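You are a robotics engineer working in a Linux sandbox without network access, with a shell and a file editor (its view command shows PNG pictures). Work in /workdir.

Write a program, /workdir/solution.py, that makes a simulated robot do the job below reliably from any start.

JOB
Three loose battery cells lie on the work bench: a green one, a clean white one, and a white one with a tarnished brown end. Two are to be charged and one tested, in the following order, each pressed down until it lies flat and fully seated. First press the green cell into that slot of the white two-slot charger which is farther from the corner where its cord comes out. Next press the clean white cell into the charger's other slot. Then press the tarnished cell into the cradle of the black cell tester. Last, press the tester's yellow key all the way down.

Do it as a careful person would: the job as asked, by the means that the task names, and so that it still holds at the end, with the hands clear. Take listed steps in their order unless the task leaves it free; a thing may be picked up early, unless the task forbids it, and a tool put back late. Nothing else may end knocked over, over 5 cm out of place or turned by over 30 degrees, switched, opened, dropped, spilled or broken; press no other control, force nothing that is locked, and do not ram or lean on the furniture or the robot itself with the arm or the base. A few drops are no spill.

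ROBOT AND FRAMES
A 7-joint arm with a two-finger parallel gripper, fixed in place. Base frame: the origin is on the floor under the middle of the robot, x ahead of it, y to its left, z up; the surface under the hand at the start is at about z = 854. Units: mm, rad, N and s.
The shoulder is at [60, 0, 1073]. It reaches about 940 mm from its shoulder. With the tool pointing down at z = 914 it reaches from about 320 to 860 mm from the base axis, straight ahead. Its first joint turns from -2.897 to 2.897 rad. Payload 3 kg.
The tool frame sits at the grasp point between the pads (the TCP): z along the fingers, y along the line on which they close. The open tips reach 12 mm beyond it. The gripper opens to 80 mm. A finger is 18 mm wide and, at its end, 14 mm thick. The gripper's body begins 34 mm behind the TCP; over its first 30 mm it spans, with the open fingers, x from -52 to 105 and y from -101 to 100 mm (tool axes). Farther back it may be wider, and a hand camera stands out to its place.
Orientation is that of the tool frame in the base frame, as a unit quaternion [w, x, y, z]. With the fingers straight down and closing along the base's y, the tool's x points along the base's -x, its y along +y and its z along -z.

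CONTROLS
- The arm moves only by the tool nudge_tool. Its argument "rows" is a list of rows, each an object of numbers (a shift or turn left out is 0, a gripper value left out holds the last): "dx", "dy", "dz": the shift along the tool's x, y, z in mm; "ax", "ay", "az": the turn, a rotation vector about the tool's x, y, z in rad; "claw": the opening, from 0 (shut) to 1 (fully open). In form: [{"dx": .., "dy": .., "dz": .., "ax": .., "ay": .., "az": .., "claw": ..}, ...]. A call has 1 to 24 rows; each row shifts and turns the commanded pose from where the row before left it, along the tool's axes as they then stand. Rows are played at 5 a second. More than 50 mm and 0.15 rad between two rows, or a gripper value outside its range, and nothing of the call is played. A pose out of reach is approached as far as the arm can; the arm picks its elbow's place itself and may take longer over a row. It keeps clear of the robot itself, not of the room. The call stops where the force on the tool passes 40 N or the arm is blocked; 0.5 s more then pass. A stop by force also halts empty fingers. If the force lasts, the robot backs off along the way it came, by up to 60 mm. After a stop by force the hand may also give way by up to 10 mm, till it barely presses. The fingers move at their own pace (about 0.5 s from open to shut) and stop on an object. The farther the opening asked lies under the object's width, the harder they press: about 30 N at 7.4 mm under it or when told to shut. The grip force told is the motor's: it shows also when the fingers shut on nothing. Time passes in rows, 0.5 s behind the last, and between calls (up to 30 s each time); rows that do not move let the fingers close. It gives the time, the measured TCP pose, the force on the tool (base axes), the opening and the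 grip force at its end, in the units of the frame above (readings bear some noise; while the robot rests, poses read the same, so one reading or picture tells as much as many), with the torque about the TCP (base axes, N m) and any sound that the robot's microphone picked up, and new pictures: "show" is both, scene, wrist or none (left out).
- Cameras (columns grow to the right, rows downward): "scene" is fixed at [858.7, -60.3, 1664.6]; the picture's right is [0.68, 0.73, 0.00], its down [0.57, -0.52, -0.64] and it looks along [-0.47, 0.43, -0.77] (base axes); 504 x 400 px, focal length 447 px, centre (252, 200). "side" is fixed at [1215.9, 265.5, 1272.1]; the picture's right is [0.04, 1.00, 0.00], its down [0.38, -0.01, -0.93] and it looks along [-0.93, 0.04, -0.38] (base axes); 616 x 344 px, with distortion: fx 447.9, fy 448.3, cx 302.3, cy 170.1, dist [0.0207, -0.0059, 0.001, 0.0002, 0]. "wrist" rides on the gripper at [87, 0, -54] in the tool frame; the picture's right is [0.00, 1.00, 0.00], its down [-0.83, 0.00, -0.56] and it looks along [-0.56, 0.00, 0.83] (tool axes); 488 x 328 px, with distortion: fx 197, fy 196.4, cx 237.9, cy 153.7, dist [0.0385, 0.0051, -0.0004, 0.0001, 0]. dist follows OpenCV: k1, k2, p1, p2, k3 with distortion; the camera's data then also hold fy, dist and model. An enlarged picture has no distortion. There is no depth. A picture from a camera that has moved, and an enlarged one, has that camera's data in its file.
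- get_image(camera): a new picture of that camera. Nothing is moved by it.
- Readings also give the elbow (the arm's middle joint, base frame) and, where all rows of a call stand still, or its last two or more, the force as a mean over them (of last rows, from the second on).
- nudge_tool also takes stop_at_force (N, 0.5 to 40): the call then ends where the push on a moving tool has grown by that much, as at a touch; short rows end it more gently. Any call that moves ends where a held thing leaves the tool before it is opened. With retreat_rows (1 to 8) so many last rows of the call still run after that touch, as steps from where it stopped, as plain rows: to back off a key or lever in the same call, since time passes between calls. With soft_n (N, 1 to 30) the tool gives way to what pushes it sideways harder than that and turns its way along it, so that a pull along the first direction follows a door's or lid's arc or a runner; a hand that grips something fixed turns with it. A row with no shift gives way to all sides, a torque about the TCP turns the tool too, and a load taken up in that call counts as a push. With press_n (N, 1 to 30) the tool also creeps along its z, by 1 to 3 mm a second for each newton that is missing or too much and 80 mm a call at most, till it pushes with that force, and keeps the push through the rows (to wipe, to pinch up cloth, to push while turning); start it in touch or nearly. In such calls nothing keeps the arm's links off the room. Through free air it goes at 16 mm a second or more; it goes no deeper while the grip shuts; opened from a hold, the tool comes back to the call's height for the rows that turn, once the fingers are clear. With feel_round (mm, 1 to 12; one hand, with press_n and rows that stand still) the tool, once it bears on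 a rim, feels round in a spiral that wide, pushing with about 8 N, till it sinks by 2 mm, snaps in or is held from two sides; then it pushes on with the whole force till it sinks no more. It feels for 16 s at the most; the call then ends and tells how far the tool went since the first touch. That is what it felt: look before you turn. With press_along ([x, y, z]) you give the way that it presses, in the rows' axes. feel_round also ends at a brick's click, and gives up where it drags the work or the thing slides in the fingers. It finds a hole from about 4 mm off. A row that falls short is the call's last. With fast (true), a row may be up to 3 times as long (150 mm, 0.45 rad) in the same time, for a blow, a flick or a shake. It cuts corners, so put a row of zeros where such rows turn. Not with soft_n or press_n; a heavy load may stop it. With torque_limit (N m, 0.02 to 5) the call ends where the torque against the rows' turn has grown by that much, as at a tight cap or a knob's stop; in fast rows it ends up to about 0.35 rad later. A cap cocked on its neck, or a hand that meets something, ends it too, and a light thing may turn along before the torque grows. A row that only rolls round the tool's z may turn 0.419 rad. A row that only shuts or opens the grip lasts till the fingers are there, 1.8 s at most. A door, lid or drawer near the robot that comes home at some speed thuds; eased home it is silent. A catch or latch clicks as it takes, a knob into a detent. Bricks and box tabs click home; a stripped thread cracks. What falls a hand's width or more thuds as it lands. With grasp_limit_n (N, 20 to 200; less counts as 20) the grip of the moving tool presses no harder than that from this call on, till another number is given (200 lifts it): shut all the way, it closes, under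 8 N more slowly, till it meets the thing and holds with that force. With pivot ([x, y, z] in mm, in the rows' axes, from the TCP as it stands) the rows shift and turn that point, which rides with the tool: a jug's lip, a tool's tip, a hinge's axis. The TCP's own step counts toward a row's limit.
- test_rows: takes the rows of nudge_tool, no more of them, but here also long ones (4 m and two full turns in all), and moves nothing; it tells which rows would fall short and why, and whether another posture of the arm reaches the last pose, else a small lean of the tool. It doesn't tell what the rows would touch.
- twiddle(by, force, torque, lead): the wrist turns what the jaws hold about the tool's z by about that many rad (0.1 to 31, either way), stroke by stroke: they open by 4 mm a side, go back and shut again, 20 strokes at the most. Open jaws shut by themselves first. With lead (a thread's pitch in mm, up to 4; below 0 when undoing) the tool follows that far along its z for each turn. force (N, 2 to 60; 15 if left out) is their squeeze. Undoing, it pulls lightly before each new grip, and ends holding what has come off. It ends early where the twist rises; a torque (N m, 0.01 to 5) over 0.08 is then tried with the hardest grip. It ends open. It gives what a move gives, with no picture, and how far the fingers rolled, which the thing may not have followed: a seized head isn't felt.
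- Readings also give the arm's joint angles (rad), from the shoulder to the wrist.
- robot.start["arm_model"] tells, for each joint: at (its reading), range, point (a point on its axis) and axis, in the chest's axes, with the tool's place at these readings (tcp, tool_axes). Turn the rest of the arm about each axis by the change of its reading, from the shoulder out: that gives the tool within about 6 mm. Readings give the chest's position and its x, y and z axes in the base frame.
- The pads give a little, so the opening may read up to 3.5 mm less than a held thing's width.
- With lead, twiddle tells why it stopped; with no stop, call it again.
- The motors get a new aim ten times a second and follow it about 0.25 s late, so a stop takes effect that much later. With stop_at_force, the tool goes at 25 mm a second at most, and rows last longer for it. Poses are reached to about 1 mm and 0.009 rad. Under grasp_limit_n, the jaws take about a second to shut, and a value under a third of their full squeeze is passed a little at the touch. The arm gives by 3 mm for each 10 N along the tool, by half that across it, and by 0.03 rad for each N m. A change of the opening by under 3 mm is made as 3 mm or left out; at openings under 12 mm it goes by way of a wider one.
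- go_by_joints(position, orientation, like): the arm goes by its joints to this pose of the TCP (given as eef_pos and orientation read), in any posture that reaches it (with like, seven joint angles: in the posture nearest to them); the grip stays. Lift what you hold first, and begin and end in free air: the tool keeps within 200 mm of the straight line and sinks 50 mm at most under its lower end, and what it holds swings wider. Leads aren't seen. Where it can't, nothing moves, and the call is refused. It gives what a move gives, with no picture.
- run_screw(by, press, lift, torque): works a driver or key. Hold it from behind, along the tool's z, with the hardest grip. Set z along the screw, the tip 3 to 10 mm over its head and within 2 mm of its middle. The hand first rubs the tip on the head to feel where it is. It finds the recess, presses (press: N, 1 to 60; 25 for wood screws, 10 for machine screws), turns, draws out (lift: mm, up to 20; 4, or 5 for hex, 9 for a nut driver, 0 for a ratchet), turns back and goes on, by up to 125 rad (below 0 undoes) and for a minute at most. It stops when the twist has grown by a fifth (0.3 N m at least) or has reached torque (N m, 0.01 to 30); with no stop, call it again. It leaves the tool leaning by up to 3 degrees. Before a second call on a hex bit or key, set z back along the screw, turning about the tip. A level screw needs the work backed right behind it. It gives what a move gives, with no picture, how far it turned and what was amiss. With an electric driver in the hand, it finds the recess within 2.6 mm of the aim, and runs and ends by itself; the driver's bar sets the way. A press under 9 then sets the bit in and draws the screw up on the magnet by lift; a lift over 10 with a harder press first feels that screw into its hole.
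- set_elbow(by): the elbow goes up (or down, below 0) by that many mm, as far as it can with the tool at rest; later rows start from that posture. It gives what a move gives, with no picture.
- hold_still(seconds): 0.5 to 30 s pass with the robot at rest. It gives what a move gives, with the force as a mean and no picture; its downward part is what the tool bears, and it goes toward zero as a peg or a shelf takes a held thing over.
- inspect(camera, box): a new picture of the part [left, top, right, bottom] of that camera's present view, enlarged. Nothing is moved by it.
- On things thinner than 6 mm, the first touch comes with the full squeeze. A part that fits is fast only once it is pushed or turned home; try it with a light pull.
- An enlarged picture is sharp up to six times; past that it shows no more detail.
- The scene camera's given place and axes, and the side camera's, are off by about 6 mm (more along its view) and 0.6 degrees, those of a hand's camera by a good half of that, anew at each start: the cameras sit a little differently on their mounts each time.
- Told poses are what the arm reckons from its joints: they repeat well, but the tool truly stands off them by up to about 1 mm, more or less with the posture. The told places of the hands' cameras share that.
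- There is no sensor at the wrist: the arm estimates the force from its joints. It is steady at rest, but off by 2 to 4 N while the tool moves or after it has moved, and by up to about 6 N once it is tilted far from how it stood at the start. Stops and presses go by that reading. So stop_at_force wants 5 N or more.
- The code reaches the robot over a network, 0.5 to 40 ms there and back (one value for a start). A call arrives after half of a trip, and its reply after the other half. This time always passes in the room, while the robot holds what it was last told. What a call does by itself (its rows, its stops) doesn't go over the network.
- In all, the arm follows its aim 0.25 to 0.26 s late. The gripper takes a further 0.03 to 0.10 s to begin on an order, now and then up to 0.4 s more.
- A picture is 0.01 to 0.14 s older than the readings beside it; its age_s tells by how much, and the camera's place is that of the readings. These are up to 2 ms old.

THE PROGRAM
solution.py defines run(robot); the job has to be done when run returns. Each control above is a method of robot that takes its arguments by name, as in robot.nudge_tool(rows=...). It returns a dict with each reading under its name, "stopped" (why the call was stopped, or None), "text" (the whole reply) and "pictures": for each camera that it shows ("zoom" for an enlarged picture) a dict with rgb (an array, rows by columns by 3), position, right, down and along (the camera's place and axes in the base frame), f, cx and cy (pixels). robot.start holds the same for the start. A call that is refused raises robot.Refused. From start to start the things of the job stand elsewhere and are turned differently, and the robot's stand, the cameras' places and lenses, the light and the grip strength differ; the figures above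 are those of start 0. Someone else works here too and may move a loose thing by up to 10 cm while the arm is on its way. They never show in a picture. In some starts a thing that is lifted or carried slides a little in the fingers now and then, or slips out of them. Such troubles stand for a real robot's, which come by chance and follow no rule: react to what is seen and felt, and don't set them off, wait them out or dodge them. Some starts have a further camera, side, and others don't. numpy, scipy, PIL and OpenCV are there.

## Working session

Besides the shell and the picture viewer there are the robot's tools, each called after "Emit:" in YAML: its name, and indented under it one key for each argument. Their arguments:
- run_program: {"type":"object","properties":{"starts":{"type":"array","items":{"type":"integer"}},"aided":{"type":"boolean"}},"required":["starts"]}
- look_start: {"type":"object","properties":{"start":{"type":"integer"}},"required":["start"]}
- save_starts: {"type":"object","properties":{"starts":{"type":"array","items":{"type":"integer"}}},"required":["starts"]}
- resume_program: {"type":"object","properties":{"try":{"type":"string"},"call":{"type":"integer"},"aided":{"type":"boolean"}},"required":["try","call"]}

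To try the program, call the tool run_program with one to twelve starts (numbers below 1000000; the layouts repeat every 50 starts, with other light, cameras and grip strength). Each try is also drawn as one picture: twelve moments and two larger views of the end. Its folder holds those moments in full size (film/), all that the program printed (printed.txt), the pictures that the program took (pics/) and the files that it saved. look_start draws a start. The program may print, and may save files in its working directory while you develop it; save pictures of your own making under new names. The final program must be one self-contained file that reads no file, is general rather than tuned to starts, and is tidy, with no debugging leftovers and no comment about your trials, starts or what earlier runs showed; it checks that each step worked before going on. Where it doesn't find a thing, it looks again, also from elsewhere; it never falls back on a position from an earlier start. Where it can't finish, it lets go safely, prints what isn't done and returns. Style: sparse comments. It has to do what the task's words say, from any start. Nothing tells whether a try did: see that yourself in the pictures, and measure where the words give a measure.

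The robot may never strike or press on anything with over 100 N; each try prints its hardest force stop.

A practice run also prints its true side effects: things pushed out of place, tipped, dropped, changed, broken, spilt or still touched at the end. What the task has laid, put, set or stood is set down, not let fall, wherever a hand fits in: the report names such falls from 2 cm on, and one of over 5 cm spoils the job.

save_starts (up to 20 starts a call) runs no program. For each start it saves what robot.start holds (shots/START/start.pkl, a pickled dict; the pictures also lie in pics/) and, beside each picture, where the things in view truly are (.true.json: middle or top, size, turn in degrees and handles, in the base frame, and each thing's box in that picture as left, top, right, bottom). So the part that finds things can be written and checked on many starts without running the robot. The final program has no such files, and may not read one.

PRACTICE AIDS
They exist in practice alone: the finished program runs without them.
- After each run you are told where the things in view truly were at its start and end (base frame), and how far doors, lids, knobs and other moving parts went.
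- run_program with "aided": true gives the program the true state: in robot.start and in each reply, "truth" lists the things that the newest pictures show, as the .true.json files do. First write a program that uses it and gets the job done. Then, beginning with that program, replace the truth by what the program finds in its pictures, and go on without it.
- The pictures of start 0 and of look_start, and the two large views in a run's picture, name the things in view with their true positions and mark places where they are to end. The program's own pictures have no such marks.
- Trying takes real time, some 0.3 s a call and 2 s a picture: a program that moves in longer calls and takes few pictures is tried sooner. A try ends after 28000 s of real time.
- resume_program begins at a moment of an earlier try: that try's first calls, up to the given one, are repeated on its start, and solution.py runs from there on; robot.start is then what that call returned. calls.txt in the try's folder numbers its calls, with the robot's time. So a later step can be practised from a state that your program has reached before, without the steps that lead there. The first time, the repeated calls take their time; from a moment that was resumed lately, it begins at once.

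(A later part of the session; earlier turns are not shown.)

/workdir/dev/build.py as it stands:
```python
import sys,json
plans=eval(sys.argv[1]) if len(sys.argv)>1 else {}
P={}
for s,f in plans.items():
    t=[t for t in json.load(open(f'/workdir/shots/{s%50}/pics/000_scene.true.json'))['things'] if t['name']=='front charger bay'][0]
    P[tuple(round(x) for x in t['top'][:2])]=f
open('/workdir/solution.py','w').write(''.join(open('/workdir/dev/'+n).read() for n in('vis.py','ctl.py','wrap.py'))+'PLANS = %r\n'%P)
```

Emit:
run_program:
  starts: [16,17,19,21,22]
  aided: true

```text
start 16: the program ran to its end; ended at 202 s after 227 calls; force stops 0; side effects: none; picture: runs/011_start16/film.png
truly, at the start (base frame, mm): rechargeable cell middle [228.0, 624.0, 860.0], turned -126.0 degrees; front charger bay top [471.0, 496.0, 879.0], turned -48.0 degrees; rechargeable cell middle [270.0, 324.0, 860.0], turned -71.0 degrees; back charger bay top [508.0, 529.0, 879.0], turned -48.0 degrees; tarnished cell middle [391.0, 98.0, 860.0], turned -83.0 degrees; tester cradle top [592.0, 323.0, 875.0], turned -48.0 degrees; cell tester test key middle [658.0, 338.0, 882.0], slid to -0.0 (shut 0.0, open 5.0); cell charger middle [504.0, 512.0, 875.0], turned -48.0 degrees; cell tester middle [622.0, 349.0, 873.0], turned -48.0 degrees
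truly, at the end (base frame, mm): rechargeable cell middle [470.0, 495.0, 886.0], turned -48.0 degrees; front charger bay top [471.0, 496.0, 879.0], turned -48.0 degrees; rechargeable cell middle [508.0, 529.0, 886.0], turned -48.0 degrees; back charger bay top [508.0, 530.0, 879.0], turned -48.0 degrees; tarnished cell middle [591.0, 323.0, 883.0], turned -48.0 degrees; tester cradle top [592.0, 323.0, 875.0], turned -48.0 degrees; cell tester test key middle [658.0, 338.0, 883.0], slid to -0.0 (shut 0.0, open 5.0); cell tester middle [621.0, 349.0, 873.0], turned -48.0 degrees; stick lighter middle [738.0, 158.0, 864.0], turned -48.0 degrees; candle snuffer middle [800.0, 209.0, 870.0], turned -48.0 degrees; cell tray middle [751.0, 504.0, 861.0], turned -48.0 degrees; cell charger middle [504.0, 512.0, 875.0], turned -48.0 degrees; wind-up lamp crank middle [927.0, 232.0, 909.0], turned to -0.0 degrees (shut 0.0, open 360.0); lantern door middle [848.0, 585.0, 944.0], turned to 0.0 degrees (shut 0.0, open 120.0); wind-up lamp middle [1009.0, 305.0, 996.0], turned -48.0 degrees; lantern door middle [735.0, 712.0, 944.0], turned to 0.0 degrees (shut 0.0, open 120.0)
truly, parts that move: cell tester test key slides from 0 (shut) to 5 (open) mm: -0 at the start, -0 to 5 on the way, -0 at the end; lantern door turns from 0 (shut) to 120 (open) degrees: 0 at the start, 0 to 0 on the way, 0 at the end; lantern door turns from 0 (shut) to 120 (open) degrees: 0 at the start, 0 to 0 on the way, 0 at the end; left work bench drawer slides from 0 (shut) to 320 (open) mm: 0 at the start, 0 to 0 on the way, 0 at the end; stick lighter trigger slides from 0 (shut) to 5 (open) mm: -0 at the start, -0 to -0 on the way, -0 at the end; wind-up lamp crank turns from 0 (shut) to 360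 (open) degrees: -0 at the start, -0 to -0 on the way, -0 at the end; tool box lid turns from 0 (shut) to 105 (open) degrees: -0 at the start, -0 to -0 on the way, -0 at the end; middle work bench drawer slides from 0 (shut) to 320 (open) mm: 0 at the start, 0 to 0 on the way, 0 at the end

start 17: the program ran to its end; ended at 259 s after 274 calls; force stops 0; side effects: none; picture: runs/011_start17/film.png
truly, at the start (base frame, mm): rechargeable cell middle [139.0, 445.0, 862.0], turned 6.0 degrees; front charger bay top [445.0, 475.0, 881.0], turned -40.0 degrees; rechargeable cell middle [405.0, 198.0, 862.0], turned 91.0 degrees; back charger bay top [477.0, 513.0, 881.0], turned -40.0 degrees; tarnished cell middle [501.0, 75.0, 862.0], turned 27.0 degrees; tester cradle top [590.0, 321.0, 877.0], turned -40.0 degrees; cell tester test key middle [654.0, 346.0, 884.0], slid to -0.0 (shut 0.0, open 5.0); cell charger middle [475.0, 496.0, 877.0], turned -40.0 degrees; cell charger plug middle [411.0, 808.0, 975.0], turned -40.0 degrees
truly, at the end (base frame, mm): rechargeable cell middle [448.0, 474.0, 888.0], turned -40.0 degrees; front charger bay top [447.0, 473.0, 881.0], turned -40.0 degrees; rechargeable cell middle [480.0, 512.0, 888.0], turned -40.0 degrees; back charger bay top [480.0, 511.0, 881.0], turned -40.0 degrees; tarnished cell middle [589.0, 323.0, 884.0], turned -40.0 degrees; tester cradle top [589.0, 323.0, 877.0], turned -40.0 degrees; cell tester test key middle [653.0, 347.0, 884.0], slid to -0.0 (shut 0.0, open 5.0); cell tester middle [615.0, 353.0, 875.0], turned -40.0 degrees; stick lighter middle [759.0, 180.0, 866.0], turned -40.0 degrees; stick lighter trigger middle [740.0, 196.0, 884.0], slid to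 -0.0 (shut 0.0, open 5.0); candle snuffer middle [813.0, 239.0, 871.0], turned -40.0 degrees; cell tray middle [721.0, 524.0, 863.0], turned -40.0 degrees; cell charger middle [478.0, 493.0, 877.0], turned -40.0 degrees; wind-up lamp crank middle [935.0, 281.0, 910.0], turned to -0.0 degrees (shut 0.0, open 360.0); lantern door middle [805.0, 619.0, 946.0], turned to 0.0 degrees (shut 0.0, open 120.0); wind-up lamp middle [1005.0, 365.0, 997.0], turned -40.0 degrees
truly, parts that move: cell tester test key slides from 0 (shut) to 5 (open) mm: -0 at the start, -0 to 5 on the way, -0 at the end; lantern door turns from 0 (shut) to 120 (open) degrees: 0 at the start, 0 to 0 on the way, 0 at the end; lantern door turns from 0 (shut) to 120 (open) degrees: 0 at the start, 0 to 0 on the way, 0 at the end; left work bench drawer slides from 0 (shut) to 320 (open) mm: 0 at the start, 0 to 0 on the way, 0 at the end; stick lighter trigger slides from 0 (shut) to 5 (open) mm: -0 at the start, -0 to -0 on the way, -0 at the end; wind-up lamp crank turns from 0 (shut) to 360 (open) degrees: -0 at the start, -0 to -0 on the way, -0 at the end; lantern door turns from 0 (shut) to 120 (open) degrees: 0 at the start, 0 to 0 on the way, 0 at the end; middle work bench drawer slides from 0 (shut) to 320 (open) mm: 0 at the start, 0 to 0 on the way, 0 at the end

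start 19: the program ran to its end; ended at 299 s after 329 calls; force stops 2, the hardest at 40 N; side effects: none; picture: runs/011_start19/film.png
truly, at the start (base frame, mm): rechargeable cell middle [118.0, 487.0, 862.0], turned 52.0 degrees; front charger bay top [463.0, 538.0, 881.0], turned -42.0 degrees; rechargeable cell middle [331.0, 361.0, 862.0], turned -116.0 degrees; back charger bay top [497.0, 575.0, 881.0], turned -42.0 degrees; tarnished cell middle [579.0, 298.0, 862.0], turned 24.0 degrees; tester cradle top [602.0, 379.0, 877.0], turned -42.0 degrees; cell tester test key middle [667.0, 401.0, 884.0], slid to -0.0 (shut 0.0, open 5.0); cell charger middle [494.0, 558.0, 877.0], turned -42.0 degrees; left work bench drawer middle [320.0, 421.0, 744.0], slid to 0.0 (shut 0.0, open 320.0); cell charger cord middle [443.0, 759.0, 870.0]; cell tester middle [629.0, 408.0, 875.0], turned -42.0 degrees; cell charger plug middle [443.0, 872.0, 975.0], turned -42.0 degrees
truly, at the end (base frame, mm): rechargeable cell middle [463.0, 540.0, 888.0], turned -41.0 degrees; front charger bay top [463.0, 539.0, 881.0], turned -41.0 degrees; rechargeable cell middle [494.0, 576.0, 888.0], turned -41.0 degrees; back charger bay top [495.0, 577.0, 881.0], turned -41.0 degrees; tarnished cell middle [604.0, 379.0, 884.0], turned -41.0 degrees; tester cradle top [604.0, 380.0, 877.0], turned -42.0 degrees; cell tester test key middle [669.0, 402.0, 885.0], slid to -0.0 (shut 0.0, open 5.0); cell tester middle [631.0, 409.0, 875.0], turned -42.0 degrees; stick lighter middle [765.0, 231.0, 866.0], turned -42.0 degrees; stick lighter trigger middle [746.0, 247.0, 884.0], slid to -0.0 (shut 0.0, open 5.0); candle snuffer middle [821.0, 287.0,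 872.0], turned -42.0 degrees; cell tray middle [741.0, 576.0, 863.0], turned -42.0 degrees; cell charger middle [493.0, 559.0, 877.0], turned -41.0 degrees; lantern door middle [828.0, 667.0, 946.0], turned to 0.0 degrees (shut 0.0, open 120.0); wind-up lamp middle [1018.0, 405.0, 998.0], turned -42.0 degrees; lantern door middle [703.0, 781.0, 946.0], turned to 0.0 degrees (shut 0.0, open 120.0)
truly, parts that move: cell tester test key slides from 0 (shut) to 5 (open) mm: -0 at the start, -0 to 5 on the way, -0 at the end; left work bench drawer slides from 0 (shut) to 320 (open) mm: 0 at the start, 0 to 0 on the way, 0 at the end; lantern door turns from 0 (shut) to 120 (open) degrees: 0 at the start, 0 to 0 on the way, 0 at the end; lantern door turns from 0 (shut) to 120 (open) degrees: 0 at the start, 0 to 0 on the way, 0 at the end; stick lighter trigger slides from 0 (shut) to 5 (open) mm: -0 at the start, -0 to -0 on the way, -0 at the end; wind-up lamp crank turns from 0 (shut) to 360 (open) degrees: -0 at the start, -0 to -0 on the way, -0 at the end; lantern door turns from 0 (shut) to 120 (open) degrees: 0 at the start, 0 to 0 on the way, 0 at the end

start 21: the program ran to its end; ended at 1452 s after 1636 calls; force stops 0; side effects: cell was not pressed home; picture: runs/011_start21/film.png
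truly, at the start (base frame, mm): rechargeable cell middle [470.0, 395.0, 862.0], turned -67.0 degrees; front charger bay top [561.0, 448.0, 881.0], turned -51.0 degrees; rechargeable cell middle [403.0, 198.0, 862.0], turned -53.0 degrees; back charger bay top [600.0, 479.0, 881.0], turned -51.0 degrees; tarnished cell middle [544.0, 72.0, 862.0], turned 7.0 degrees; tester cradle top [675.0, 270.0, 877.0], turned -51.0 degrees; cell tester test key middle [743.0, 282.0, 884.0], slid to -0.0 (shut 0.0, open 5.0); left work bench drawer middle [403.0, 352.0, 743.0], slid to 0.0 (shut 0.0, open 320.0); cell charger middle [595.0, 462.0, 877.0], turned -51.0 degrees
truly, at the end (base frame, mm): rechargeable cell middle [557.0, 454.0, 888.0], turned -50.0 degrees; front charger bay top [558.0, 454.0, 881.0], turned -51.0 degrees; rechargeable cell middle [597.0, 486.0, 887.0], turned -51.0 degrees; back charger bay top [596.0, 486.0, 881.0], turned -51.0 degrees; tarnished cell middle [712.0, 301.0, 884.0], turned 113.0 degrees; tester cradle top [675.0, 270.0, 877.0], turned -51.0 degrees; cell tester test key middle [743.0, 282.0, 884.0], slid to -0.0 (shut 0.0, open 5.0); stick lighter trigger middle [799.0, 119.0, 884.0], slid to -0.0 (shut 0.0, open 5.0); stick lighter middle [815.0, 100.0, 866.0], turned -51.0 degrees; candle snuffer middle [879.0, 148.0, 871.0], turned -51.0 degrees; wind-up lamp crank middle [1007.0, 166.0, 910.0], turned to -0.0 degrees (shut 0.0, open 360.0); cell tester middle [706.0, 295.0, 875.0], turned -51.0 degrees; walnut tray middle [1028.0, -49.0, 866.0], turned -51.0 degrees; middle work bench drawer middle [724.0, -40.0, 743.0], slid to 0.0 (shut 0.0, open 320.0); wind-up lamp middle [1091.0, 236.0, 997.0], turned -51.0 degrees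; cell tray middle [842.0, 445.0, 863.0], turned -51.0 degrees
truly, parts that move: cell tester test key slides from 0 (shut) to 5 (open) mm: -0 at the start, -0 to -0 on the way, -0 at the end; left work bench drawer slides from 0 (shut) to 320 (open) mm: 0 at the start, 0 to 0 on the way, 0 at the end; lantern door turns from 0 (shut) to 120 (open) degrees: 0 at the start, 0 to 0 on the way, 0 at the end; lantern door turns from 0 (shut) to 120 (open) degrees: 0 at the start, 0 to 0 on the way, 0 at the end; stick lighter trigger slides from 0 (shut) to 5 (open) mm: -0 at the start, -0 to -0 on the way, -0 at the end; lantern door turns from 0 (shut) to 120 (open) degrees: 0 at the start, 0 to 0 on the way, 0 at the end; middle work bench drawer slides from 0 (shut) to 320 (open) mm: 0 at the start, 0 to 0 on the way, 0 at the end; wind-up lamp crank turns from 0 (shut) to 360 (open) degrees: -0 at the start, -0 to -0 on the way, -0 at the end

start 22: the program ran to its end; ended at 403 s after 435 calls; force stops 0; side effects: none; picture: runs/011_start22/film.png
truly, at the start (base frame, mm): rechargeable cell middle [452.0, 495.0, 849.0], turned -88.0 degrees; front charger bay top [537.0, 451.0, 868.0], turned -50.0 degrees; rechargeable cell middle [351.0, 303.0, 849.0], turned 32.0 degrees; back charger bay top [575.0, 483.0, 868.0], turned -50.0 degrees; tarnished cell middle [587.0, 145.0, 849.0], turned -132.0 degrees; tester cradle top [652.0, 274.0, 864.0], turned -50.0 degrees; cell tester test key middle [719.0, 287.0, 871.0], slid to -0.0 (shut 0.0, open 5.0); stick lighter trigger middle [776.0, 124.0, 871.0], slid to -0.0 (shut 0.0, open 5.0); stick lighter middle [792.0, 105.0, 853.0], turned -50.0 degrees
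truly, at the end (base frame, mm): rechargeable cell middle [537.0, 455.0, 875.0], turned -51.0 degrees; front charger bay top [536.0, 454.0, 868.0], turned -51.0 degrees; rechargeable cell middle [575.0, 486.0, 875.0], turned -51.0 degrees; back charger bay top [575.0, 486.0, 868.0], turned -51.0 degrees; tarnished cell middle [652.0, 275.0, 871.0], turned -50.0 degrees; tester cradle top [651.0, 274.0, 864.0], turned -50.0 degrees; cell tester test key middle [719.0, 287.0, 871.0], slid to -0.0 (shut 0.0, open 5.0); cell tester middle [682.0, 300.0, 862.0], turned -50.0 degrees; stick lighter middle [792.0, 105.0, 853.0], turned -50.0 degrees; stick lighter trigger middle [776.0, 124.0, 871.0], slid to -0.0 (shut 0.0, open 5.0); candle snuffer middle [856.0, 153.0, 858.0], turned -50.0 degrees; cell tray middle [817.0, 450.0, 850.0], turned -50.0 degrees; cell charger middle [570.0, 468.0, 864.0], turned -51.0 degrees; wind-up lamp crank middle [983.0, 172.0, 897.0], turned to -0.0 degrees (shut 0.0, open 360.0); lantern door middle [916.0, 528.0, 933.0], turned to 0.0 degrees (shut 0.0, open 120.0); wind-up lamp middle [1068.0, 242.0, 984.0], turned -50.0 degrees
truly, parts that move: cell tester test key slides from 0 (shut) to 5 (open) mm: -0 at the start, -0 to 5 on the way, -0 at the end; stick lighter trigger slides from 0 (shut) to 5 (open) mm: -0 at the start, -0 to -0 on the way, -0 at the end; lantern door turns from 0 (shut) to 120 (open) degrees: 0 at the start, 0 to 0 on the way, 0 at the end; lantern door turns from 0 (shut) to 120 (open) degrees: 0 at the start, 0 to 0 on the way, 0 at the end; left work bench drawer slides from 0 (shut) to 320 (open) mm: 0 at the start, 0 to 0 on the way, 0 at the end; wind-up lamp crank turns from 0 (shut) to 360 (open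) degrees: -0 at the start, -0 to -0 on the way, -0 at the end; lantern door turns from 0 (shut) to 120 (open) degrees: 0 at the start, 0 to 0 on the way, 0 at the end
```

```bash
cd /workdir && python3 dev/sum.py 011
```

```text
16  |865.7(8) 39.7(21)v-1.4 |865.8(6) 39.5(20)v-0.7 |865.9(6) 35.6(22)v-0.7 29.5(19) 
     slides [] ['END [([879.0, 893.0], 0), ([879.0, 893.0], 0), ([875.0, 890.0], 2)]']
     INJ ('drop', 'settle', 1)
     Setback: injected drop
     INJ ('drop', 'settle', 1)
     Setback: injected drop
     INJ ('drop', 'settle', 1)
     Setback: injected drop
17  |867.3(3) h-6.6,6.6 37.7(10) |870.5(6) |867.2(4) h-0.3,6.4 37.2(0) 34.5(9) 39.8(19)v0. |867.3(7) h-3.2,6.5 37.6(3) 33.8(10) 39.6(19)v0.8 |867.0(8) h2.4,5.9 33.4(1) 29.8(11) 36.1(21)v0. 29.8(18) 
     slides [-0.0, 2.5, -0.0, -0.5, 0.1, -0.1, -0.3, 0.2] ['END [([881.0, 895.0], 1), ([881.0, 895.0], 1), ([877.0, 891.0], 2)]']
     INJ ('axial', 5)
     Setback: the cell does not enter level
     INJ ('axial', -4)
     INJ ('axial', 3)
19  |867.6(8) h-2.9,5.7 37.2(3) 34.4(8) 39.5(17)v1.4 |867.8(9) h-3.4,6.5 37.0(2) 34.3(5) 39.4(19)v-1.4 |867.5(6) h-5.9,6.1 33.1(7) 29.8(9) 42.9(5)v0.7 |895.5(15) |874.9(5) |867.6(8) h0.3,6.5 33.8(2) 30.1(10) 35.8(19)v-0.7 35.8(18)v-0.7 29.8(19) 
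     slides [-0.3, 0.1, 0.5, 0.3, -0.1, 1.9, -0.2, 0.3] ['END [([881.0, 896.0], 1), ([881.0, 896.0], 1), ([877.0, 891.0], 0)]']
     INJ ('axial', -3)
     INJ ('axial', 3.5)
     INJ ('axial', -6)
     Setback: the cell did not go home
     Setback: the tarnished cell has to be laid down for a better grip
     Setback: stopped in row 2: the force on the tool passed its limit at 40 N (the readings ar
21  |867.5(5) |899.3(12) |867.8(5) |867.1(9) h-1.3,5.5 37.6(1) 34.5(7) 39.7(17)v0. |867.1(7) 47.3(33)v-1.4 |899.2(8) |867.2(9) |867.5(6) h-1.8,7.5 37.3(13) 34.0(15) 39.4(18)v0.8 |867.3(9) 
     slides [0.3, -0.2, 0.1, 0.3] ['END [([881.0, 894.0], 90), ([881.0, 894.0], 0), ([877.0, 890.0], 180)]']
     INJ ('drop', 'settle', 0.5)
     Setback: injected drop
     Setback: the green cell has to be laid down for a better grip
     INJ ('drop', 'settle', 0.5)
     Setback: injected drop
     Setback: stopped in row 3: the held thing left the tool; the commanded pose is now the mea
     Setback: the cell did not go home
     Setback: the white cell has to be laid down for a better grip
     INJ ('drop', 'settle', 0.5)
     Setback: injected drop
     Setback: the tarnished cell was not found
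     Setback: the tarnished cell was not found
     Setback: the tarnished cell was not found
     Setback: the tarnished cell was not found
     Setback: the tarnished cell was not found
     Setback: the tarnished cell was not found
     Setback: the tarnished cell was not found
     Setback: the tarnished cell was not found
     Setback: the tarnished cell was not found
     Not done: seat the tarnished cell, press the tester's key
22  |854.0(11) |854.0(6) h-1.,6.9 37.1(14) 34.0(15) 39.8(24)v0. |853.9(13) |892.9(9) |885.4(13) |859.9(11) |854.1(9) |858.2(9) |853.8(7) h-0.9,8.5 37.2(11) 33.8(11) 39.9(15)v0. |853.9(9) |853.9(8) h-0.5,5.7 33.7(1) 29.7(13) 35.8(17)v0.8 29.9(18) 
     slides [1.1, -0.2, 8.9, 2.2, -0.9, -0.2, -0.0] ['END [([868.0, 882.0], 91), ([865.0, 884.0], 43), ([864.0, 878.0], 89)]']
     INJ ('drop', 'carry', 0.9)
     Setback: injected drop
     INJ ('drop', 'carry', 0.9)
     Setback: injected drop
     Setback: the fingers did not get down beside the white cell
     Setback: the white cell has to be laid down for a better grip
     Setback: the cell has slid too far in the fingers
     INJ ('drop', 'carry', 0.9)
     Setback: injected drop
```

```bash
cd /workdir && wc -l dev/vis.py dev/ctl.py dev/wrap.py dev/build.py && cat dev/vis.py
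```

```text
  460 dev/vis.py
  554 dev/ctl.py
   59 dev/wrap.py
    7 dev/build.py
 1080 total
"""Seat three battery cells in a charger and a tester, then press the tester's key."""
from dataclasses import dataclass
from itertools import chain

import cv2
import numpy as np
from scipy.optimize import least_squares
from scipy.spatial.transform import Rotation
from scipy.stats import theilslopes

UP = np.array([0.0, 0.0, 1.0])
SHOULDER = np.array([60.0, 0.0, 1073.0])
HAND_CAMERA = np.array([87.0, 0.0, -54.0])
NOMINAL_BENCH = 854.0
TIP = 12.4
FULL_OPENING = 80.0
OUTWARD_GIVE = 0.8

RADIUS = 7.0
HALF_LENGTH = 25.0
SLEEVE = 41.4
SLEEVE_OFFSET = 4.7
RAIL_HEIGHT = 6.0
CONTACT_HEIGHT = 18.0
THROAT_HEIGHT = 11.5
LABEL_OFFSET = 16.0
KEY = (33.0, 60.0, 13.0)
KEY_RADIUS = 9.0
KEY_TRAVEL = 5.0

END_STEP = 0.125
TRIES = 10


def heading(yaw):
    return np.array([np.cos(yaw), np.sin(yaw), 0.0])


def wrap(angle):
    return (angle + np.pi) % (2 * np.pi) - np.pi


def flat_distance(a, b):
    return float(np.hypot(a[0] - b[0], a[1] - b[1]))


def at_height(point, z):
    return np.array([point[0], point[1], z])


@dataclass
class Frame:
    """A level frame; for cells and slots, u runs towards the plus end."""
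    origin: np.ndarray
    yaw: float = 0.0

    def at(self, u=0.0, v=0.0, h=0.0):
        outer = np.multiply.outer
        return (self.origin + outer(u, heading(self.yaw))
                + outer(v, heading(self.yaw + np.pi / 2)) + outer(h, UP))

    def local(self, point):
        offset = point - self.origin
        return offset @ heading(self.yaw), offset @ heading(self.yaw + np.pi / 2)

    def moved(self, u=0.0, v=0.0, h=0.0, turn=0.0):
        return Frame(self.at(u, v, h), self.yaw + turn)


@dataclass
class Device:
    """Measures are taken from the middle of the first slot's floor."""
    name: str
    height: float
    outline: tuple
    shade: int
    slots: tuple
    discs: tuple
    key: tuple = None
    frame: Frame = None
    located: bool = False
    filled: tuple = ()

    def distance(self, point):
        u, v = self.frame.local(point)
        u0, v0, u1, v1 = self.outline
        return np.hypot(u - np.clip(u, u0, u1), v - np.clip(v, v0, v1))

    def raised_parts(self):
        """Points that fingers should keep off; those of the key lie densest."""
        parts = [(end * (HALF_LENGTH + 3), v, 4, 8, 1) for v in self.slots for end in (-1, 1)]
        parts += [(0, v, HALF_LENGTH, RADIUS, 1) for v in self.filled]
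        if self.key:
            parts.append((*self.key[:2], KEY_RADIUS + 3, KEY_RADIUS + 3, 0.3))
        grids = [self.frame.at(*np.meshgrid(u + axis(half_u, step), v + axis(half_v, step)))
                 for u, v, half_u, half_v, step in parts]
        return np.concatenate([grid.reshape(-1, 3) for grid in grids])


def make_charger():
    """The cord leaves the corner at (-40, 95), so the first slot is the one farther from it."""
    lamps = tuple((47, slot + v, 4.5, (80, 70, 70)) for slot in (0, 50) for v in (-7, 7, 19))
    return Device("charger", 26.0, (-40, -25, 60, 95), 225, (0.0, 50.0), lamps)


def make_tester():
    discs = ((-13, 62, 31, (235, 235, 235)), (KEY[0], KEY[1], KEY_RADIUS, (235, 205, 90)))
    return Device("tester", 22.0, (-50, -25, 50, 105), 75, (0.0,), discs, KEY)


# ---------------------------------------------------------------- pictures

class View:
    """A picture with its camera; mount corrects the camera's place and axes."""

    def __init__(self, picture, mount=None):
        self.picture = picture
        self.rgb = np.asarray(picture["rgb"], np.float32)
        self.position = np.array(picture["position"], float)
        self.axes = np.column_stack([picture[k] for k in ("right", "down", "along")])
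        if mount is not None:
            self.position = self.position + self.axes @ mount[:3]
            self.axes = self.axes @ Rotation.from_rotvec(mount[3:]).as_matrix()

    def project(self, points):
        local = (points - self.position) @ self.axes
        depth = np.maximum(local[..., 2], 1e-3)
        x, y = np.clip(local[..., 0] / depth, -3, 3), np.clip(local[..., 1] / depth, -3, 3)
        lens = self.picture
        if lens.get("dist") is not None:
            k1, k2, p1, p2, k3 = lens["dist"]
            r = x * x + y * y
            gain = 1 + r * (k1 + r * (k2 + r * k3))
            x, y = (x * gain + 2 * p1 * x * y + p2 * (r + 2 * x * x),
                    y * gain + p1 * (r + 2 * y * y) + 2 * p2 * x * y)
        return np.stack([lens["cx"] + lens["f"] * x,
                         lens["cy"] + (lens.get("fy") or lens["f"]) * y], -1)

    def sample(self, points, blur=0.0):
        """Colours at a 2-D array of points, and which of them are in the picture."""
        pixels = (self.project(points) - 0.5).astype(np.float32)
        rgb = cv2.GaussianBlur(self.rgb, (0, 0), blur) if blur > 0.5 else self.rgb
        colours = cv2.remap(rgb, pixels, None, cv2.INTER_LINEAR, borderMode=cv2.BORDER_REPLICATE)
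        return colours, ((pixels >= 0) & (pixels < rgb.shape[1::-1])).all(-1)


class Plan:
    """A picture laid onto a frame's plane: columns run along u, rows along v."""

    def __init__(self, view, frame, half_u, half_v, step):
        self.frame, self.step = frame, step
        self.us, self.vs = axis(half_u, step), axis(half_v, step)
        self.points = frame.at(*np.meshgrid(self.us, self.vs))
        pixels = step * view.picture["f"] / np.linalg.norm(frame.origin - view.position)
        self.rgb, self.seen = view.sample(self.points, 0.4 * pixels)

    def colour(self, u0, u1, v0, v1):
        rows, columns = (self.vs >= v0) & (self.vs <= v1), (self.us >= u0) & (self.us <= u1)
        return np.median(self.rgb[np.ix_(rows, columns)], (0, 1))


def axis(half, step):
    count = round(half / step)
    return np.arange(-count, count + 1) * step


def warmth(rgb):
    return (rgb[..., 0] - rgb[..., 2]) / (rgb[..., 0] + rgb[..., 2] + 30)


def greenness(rgb):
    return np.log((rgb[..., 1] + 20) / (np.maximum(rgb[..., 0], rgb[..., 2]) + 20))


def whiteness(rgb):
    return np.log(rgb.min(-1) + 20)


CUES = {"green": greenness, "white": whiteness, "tarnished": whiteness}


def correlate(image, template):
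    return cv2.matchTemplate(np.float32(image), np.float32(template), cv2.TM_CCOEFF_NORMED)


def vertex(values, i):
    """Index of the peak at i, between the samples."""
    if 0 < i < len(values) - 1:
        bend = values[i - 1] - 2 * values[i] + values[i + 1]
        if bend < 0:
            return i + (values[i - 1] - values[i + 1]) / (2 * bend)
    return float(i)


def peak(scores, step):
    """The best score and its (u, v) from the middle of the array."""
    row, column = np.unravel_index(np.argmax(scores), scores.shape)
    return (float(scores[row, column]),
            (vertex(scores[row], column) - (scores.shape[1] - 1) / 2) * step,
            (vertex(scores[:, column], row) - (scores.shape[0] - 1) / 2) * step)


# ---------------------------------------------------------------- charger and tester

def draw_device(device, yaw, step):
    u0, v0, u1, v1 = device.outline
    x, y = np.meshgrid(axis(84, step), axis(84, step))
    u = (u0 + u1) / 2 + x * np.cos(yaw) + y * np.sin(yaw)
    v = (v0 + v1) / 2 - x * np.sin(yaw) + y * np.cos(yaw)
    image = np.full(u.shape + (3,), (170, 135, 105), np.float32)
    image[(u > u0) & (u < u1) & (v > v0) & (v < v1)] = device.shade
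    for disc_u, disc_v, radius, colour in device.discs:
        image[np.hypot(u - disc_u, v - disc_v) < radius] = colour
    for slot in device.slots:
        for end, colour in ((1, (205, 80, 80)), (-1, (70, 70, 70))):
            image[(abs(u - end * LABEL_OFFSET) < 6) & (abs(v - slot) < 6)] = colour
    return cv2.GaussianBlur(image, (0, 0), 0.8)


def spot_device(view, device, centre, reach, step):
    """Score and rough frame of the best match for the device round centre."""
    plan = Plan(view, Frame(centre), reach + 84, reach + 84, step)
    if not plan.seen.any():
        return 0.0, Frame(centre)
    plan.rgb[~plan.seen] = np.median(plan.rgb[plan.seen], 0)
    grain = np.random.default_rng(0).normal(0, 3, plan.rgb.shape)  # keeps blank areas from matching
    cues = ((0.5, lambda rgb: rgb[..., 1]), (0.3, warmth), (0.2, greenness))
    images = [cue(plan.rgb + grain) for _, cue in cues]
    matches = []
    for yaw in np.radians(np.arange(0, 360, 6)):
        template = draw_device(device, yaw, step)
        scores = sum(weight * correlate(image, cue(template))
                     for image, (weight, cue) in zip(images, cues))
        matches.append(peak(scores, step) + (yaw,))
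    score, x, y, yaw = max(matches)
    u0, v0, u1, v1 = device.outline
    return score, Frame(plan.frame.at(x, y), yaw).moved(-(u0 + u1) / 2, -(v0 + v1) / 2)


def draw_label(end, step):
    u, v = np.meshgrid(axis(5.4, step), axis(5.4, step))

    def bar(half_u, half_v, middle=0.0):
        return (np.clip((half_u - abs(u)) / step + 0.5, 0, 1)
                * np.clip((half_v - abs(v - middle)) / step + 0.5, 0, 1))

    sign = np.maximum(bar(4, 1, 0.6), bar(1, 4, 0.6)) if end > 0 else bar(3.7, 1.9, 2.9)
    return cv2.GaussianBlur(sign, (0, 0), 0.3 / step)


def find_labels(view, slot, reach=12.0):
    """Middles of the minus and plus labels of an empty slot, or None."""
    step, found = 0.2, []
    for end in (-1, 1):
        plan = Plan(view, slot.moved(end * LABEL_OFFSET), reach + 5.4, reach + 5.4, step)
        score, u, v = peak(correlate(plan.rgb[..., 1], draw_label(end, step)), step)
        if score < 0.65:
            return None
        found.append(plan.frame.at(u, v))
    return found if abs(flat_distance(*found) - 2 * LABEL_OFFSET) < 4 else None


def measure_slot(view, slot):
    for reach in (12.0, 2.0):
        labels = find_labels(view, slot, reach)
        if labels is None:
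            return None
        minus, plus = labels
        slot = Frame((minus + plus) / 2, np.arctan2(*(plus - minus)[1::-1]))
    return slot


def measure_key(view, expected):
    """The middle of the yellow key's top near the expected place, or None."""
    step = 0.5
    plan = Plan(view, Frame(expected), 28, 28, step)
    yellowness = np.log((plan.rgb[..., :2].min(-1) + 20) / (plan.rgb[..., 2] + 20))
    disc = np.hypot(*np.meshgrid(axis(13, step), axis(13, step))) < KEY_RADIUS
    score, u, v = peak(correlate(yellowness, disc), step)
    return plan.frame.at(u, v) if score > 0.7 else None


def fit_mount(sightings, frame):
    """The hand camera's mounting error and a device's frame, from (picture, (u, v), pixel)."""
    def errors(x):
        fitted, misses = Frame(x[6:9], x[9]), [x[:3] / 4.0, x[3:6] / 0.006]
        for picture, place, pixel in sightings:
            view, point = View(picture, x[:6]), fitted.at(*place)
            mm_per_pixel = np.linalg.norm(point - view.position) / picture["f"]
            misses.append((view.project(point) - pixel) * mm_per_pixel / 0.3)
        return np.concatenate(misses)

    fit = least_squares(errors, np.r_[np.zeros(6), frame.origin, frame.yaw], loss="soft_l1",
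                        f_scale=2.0, x_scale=[1, 1, 1, 0.01, 0.01, 0.01, 1, 1, 1, 0.01])
    return fit.x[:6], Frame(fit.x[6:9], fit.x[9]), 0.3 * float(np.median(abs(fit.fun[6:])))


# ---------------------------------------------------------------- cells

def spot_cells(view, centre, reach, cue, by_outline=False):
    """(score, frame) of cell-sized bars that stand out on all four sides, best first.

    by_outline compares a bar with its own shaded rim, for white cells on or beside white things.
    """
    step, patch, aside, ahead = (0.8, (7, 2), 7.6, 24) if by_outline else (2.0, (10, 6), 16, 38)
    plan = Plan(view, Frame(centre), reach + 40, reach + 40, step)
    image = np.float32(cue(plan.rgb))
    size = image.shape[::-1]
    middle = ((size[0] - 1) / 2, (size[1] - 1) / 2)
    best, best_yaw = np.zeros_like(image), np.zeros_like(image)
    for degrees in range(0, 180, 5 if by_outline else 10):
        turn = cv2.getRotationMatrix2D(middle, degrees, 1)
        patches = cv2.blur(cv2.warpAffine(image, turn, size, borderMode=cv2.BORDER_REPLICATE),
                           [round(side / step) | 1 for side in patch])

        def around(places):
            return [np.roll(patches, (round(v / step), round(u / step)), (0, 1)) for u, v in places]

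        inside = np.min(around((u, v) for u in (-14, 0, 14) for v in (-2, 2)), 0)
        beside = np.max(around((u, v) for u in (-14, 0, 14) for v in (-aside, aside)), 0)
        beyond = np.max(around(((-ahead, 0), (ahead, 0))), 0) - 0.1 * by_outline
        scores = cv2.warpAffine(inside - np.maximum(beside, beyond), turn, size,
                                flags=cv2.INTER_LINEAR | cv2.WARP_INVERSE_MAP)
        best_yaw[scores > best] = np.radians(degrees)
        best = np.maximum(best, scores)
    u, v = np.meshgrid(plan.us, plan.vs)
    best[~plan.seen | (np.hypot(u, v) > reach)] = 0
    found = []
    while best.max() > 0.06 and len(found) < 30:
        i = np.unravel_index(np.argmax(best), best.shape)
        found.append((float(best[i]), Frame(plan.points[i], float(best_yaw[i]))))
        best[np.hypot(u - u[i], v - v[i]) < 18] = 0
    return found


def spot_closely(view, centre, reach, cue, on_device=False):
    """Rough frames of the likely cells in a hand camera's picture."""
    frames = []
    if cue is greenness or not on_device:
        frames = [frame for score, frame in spot_cells(view, centre, reach, cue) if score > 0.13]
    for score, frame in spot_cells(view, centre, reach, cue, by_outline=True):
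        if score > 0.16 and all(flat_distance(frame.origin, f.origin) > 12 for f in frames):
            frames.append(frame)
    return frames


@dataclass
class Cell:
    kind: str
    frame: Frame
    clutter: np.ndarray
    support: Device = None


def straighten(view, frame, cue, reach):
    """The frame shifted and turned onto the middle line between a sleeve's long edges."""
    step, stations = 0.2, np.arange(-12.0, 12.1, 3.0)
    plan = Plan(view, frame, 14, RADIUS + reach + 1, step)
    slope = np.gradient(cv2.GaussianBlur(cue(plan.rgb), (0, 0), 5, sigmaY=1.5), axis=0)
    spread = np.ones((7, 1), np.uint8)
    width = round(2 * RADIUS / step)
    pairs = np.minimum(cv2.dilate(slope, spread)[:-width], cv2.dilate(-slope, spread)[width:])
    middles = []
    for column in np.searchsorted(plan.us, stations):
        row = int(np.argmax(pairs[4:-4, column])) + 4
        edges = []
        for sign, near in ((1, row), (-1, row + width)):
            profile = sign * slope[:, column]
            edges.append(vertex(profile, near - 4 + int(np.argmax(profile[near - 4:near + 5]))))
        middles.append(plan.vs[0] + step * np.mean(edges))
    line = theilslopes(middles, stations, method="joint")
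    scatter = np.median(abs(line.intercept + line.slope * stations - middles))
    return frame.moved(v=line.intercept, turn=np.arctan(line.slope)), scatter


def centre_on_sleeve(view, frame, cue):
    """Uses the sleeve's flanks, where even a bright cap mirrors the bench."""
    step = 0.2
    plan = Plan(view, frame, SLEEVE / 2 + 14, 5.6, step)
    profile = cv2.GaussianBlur(cue(plan.rgb), (0, 0), 3)[abs(plan.vs) > 4.1].mean(0)
    slope, length = np.gradient(profile), round((SLEEVE - 1) / step)
    pairs = np.sqrt(np.maximum(slope[:-length], 0) * np.maximum(-slope[length:], 0))
    return frame.moved(plan.us[0] + step * (vertex(pairs, int(np.argmax(pairs))) + length / 2))


def cap_evidence(view, sleeve):
    """How plainly a cap's end and its bright nub show beyond the sleeve's end at +u."""
    plan = Plan(view, sleeve.moved(SLEEVE / 2), 13, 8, 0.2)
    light = cv2.GaussianBlur(whiteness(plan.rgb), (0, 0), 1)
    middle = light[abs(plan.vs) < 1.3].mean(0)
    flanks = np.max([light[abs(plan.vs - side) < 0.7].mean(0) for side in (-3.8, 3.8)], 0)
    nub = middle - np.maximum(flanks, np.roll(middle, -7))
    rim = flanks - np.roll(flanks, -8)
    return nub[abs(plan.us - 8.7) < 1.6].max() + min(rim[abs(plan.us - 6.6) < 1.3].max(), 0.2)


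def find_clutter(view, centre, reach, step):
    """Points round centre that do not show bare bench; the gaps between its planks count as bare."""
    plan = Plan(view, Frame(centre), reach, reach, step)
    tint = warmth(plan.rgb)
    wood = np.percentile(tint, 65)
    odd = (abs(tint - wood) > 0.03 + 0.5 * abs(wood)) | (greenness(plan.rgb) > 0.1) | ~plan.seen
    speck = np.ones((round(5 / step) | 1,) * 2, np.uint8)
    return plan.points[cv2.morphologyEx(np.uint8(odd), cv2.MORPH_OPEN, speck) > 0]


def fit_sleeve(view, frame, cue):
    """The middle of the sleeve near a rough frame, or None if no straight sleeve is there."""
    for reach in (5, 2):
        frame, scatter = straighten(view, frame, cue, reach)
        frame = centre_on_sleeve(view, frame, cue)
    return frame if scatter < 0.3 else None


def measure_cell(view, rough):
    """The cell on the bench near a rough frame, in a close picture from above, or None."""
    green = greenness(Plan(view, rough, 10, 3, 1).colour(-10, 10, -3, 3)) > 0.15
    frame = fit_sleeve(view, rough, greenness if green else whiteness)
    if frame is None:
        return None
    ahead, behind = cap_evidence(view, frame), cap_evidence(view, frame.moved(turn=np.pi))
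    if max(ahead, behind) < 0.25 or abs(ahead - behind) < 0.12:
        return None
    frame = frame.moved(turn=0.0 if ahead > behind else np.pi).moved(SLEEVE_OFFSET)
    plan = Plan(view, frame, HALF_LENGTH, 3, 0.5)
    sleeve, cap = warmth(plan.colour(-20, 10, -3, 3)), warmth(plan.colour(18, 22, -2.5, 2.5))
    if not green and abs(sleeve) > 0.13:
        return None
    kind = "green" if green else "tarnished" if cap - sleeve > 0.045 else "white"
    return Cell(kind, frame, find_clutter(view, frame.origin, 50, 1.0))


def lies_still(view, cell):
    """Whether a picture taken along the cell shows it where it was measured."""
    cue, sleeve = CUES[cell.kind], cell.frame.moved(-SLEEVE_OFFSET)
    line, _ = straighten(view, sleeve, cue, 5)
    return (bool(spot_closely(view, sleeve.origin, 10, cue))
            and flat_distance(line.origin, sleeve.origin) < 2.5 and abs(line.yaw - sleeve.yaw) < 0.1)


def lies_in(sleeve, slot):
    u, v = slot.local(sleeve.origin)
    return abs(u + SLEEVE_OFFSET) < 6 and abs(v) < 7 and abs(np.sin(sleeve.yaw - slot.yaw)) < 0.2


def end_pattern(view, position, axes):
    """The crosswise edges on the plane of a held cell's near end; rows run along the fingers."""
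    y, z = np.meshgrid(axis(8.25, END_STEP), axis(18.5, END_STEP) + TIP - RADIUS - 1)
    rgb, _ = view.sample(position + np.dstack([np.full_like(y, HALF_LENGTH), y, z]) @ axes.T)
    light = cv2.GaussianBlur(np.log(rgb + 20), (0, 0), 1.6)
    slope_z, slope_y = np.gradient(light, END_STEP, axis=(0, 1))
    edges = ((slope_y + 1j * slope_z) ** 2).mean(-1)  # squaring drops the sign of the contrast
    edges /= abs(edges) + 0.01
    return cv2.GaussianBlur(np.dstack([np.minimum(edges.real, 0), edges.imag]), (0, 0), 1.6)


def measure_slide(before, after):
    """How far the held cell's near end has moved towards the finger tips."""
    reach = round(9 / END_STEP)
    return peak(correlate(after, before[reach:-reach, 6:-6]), END_STEP)[2]
```

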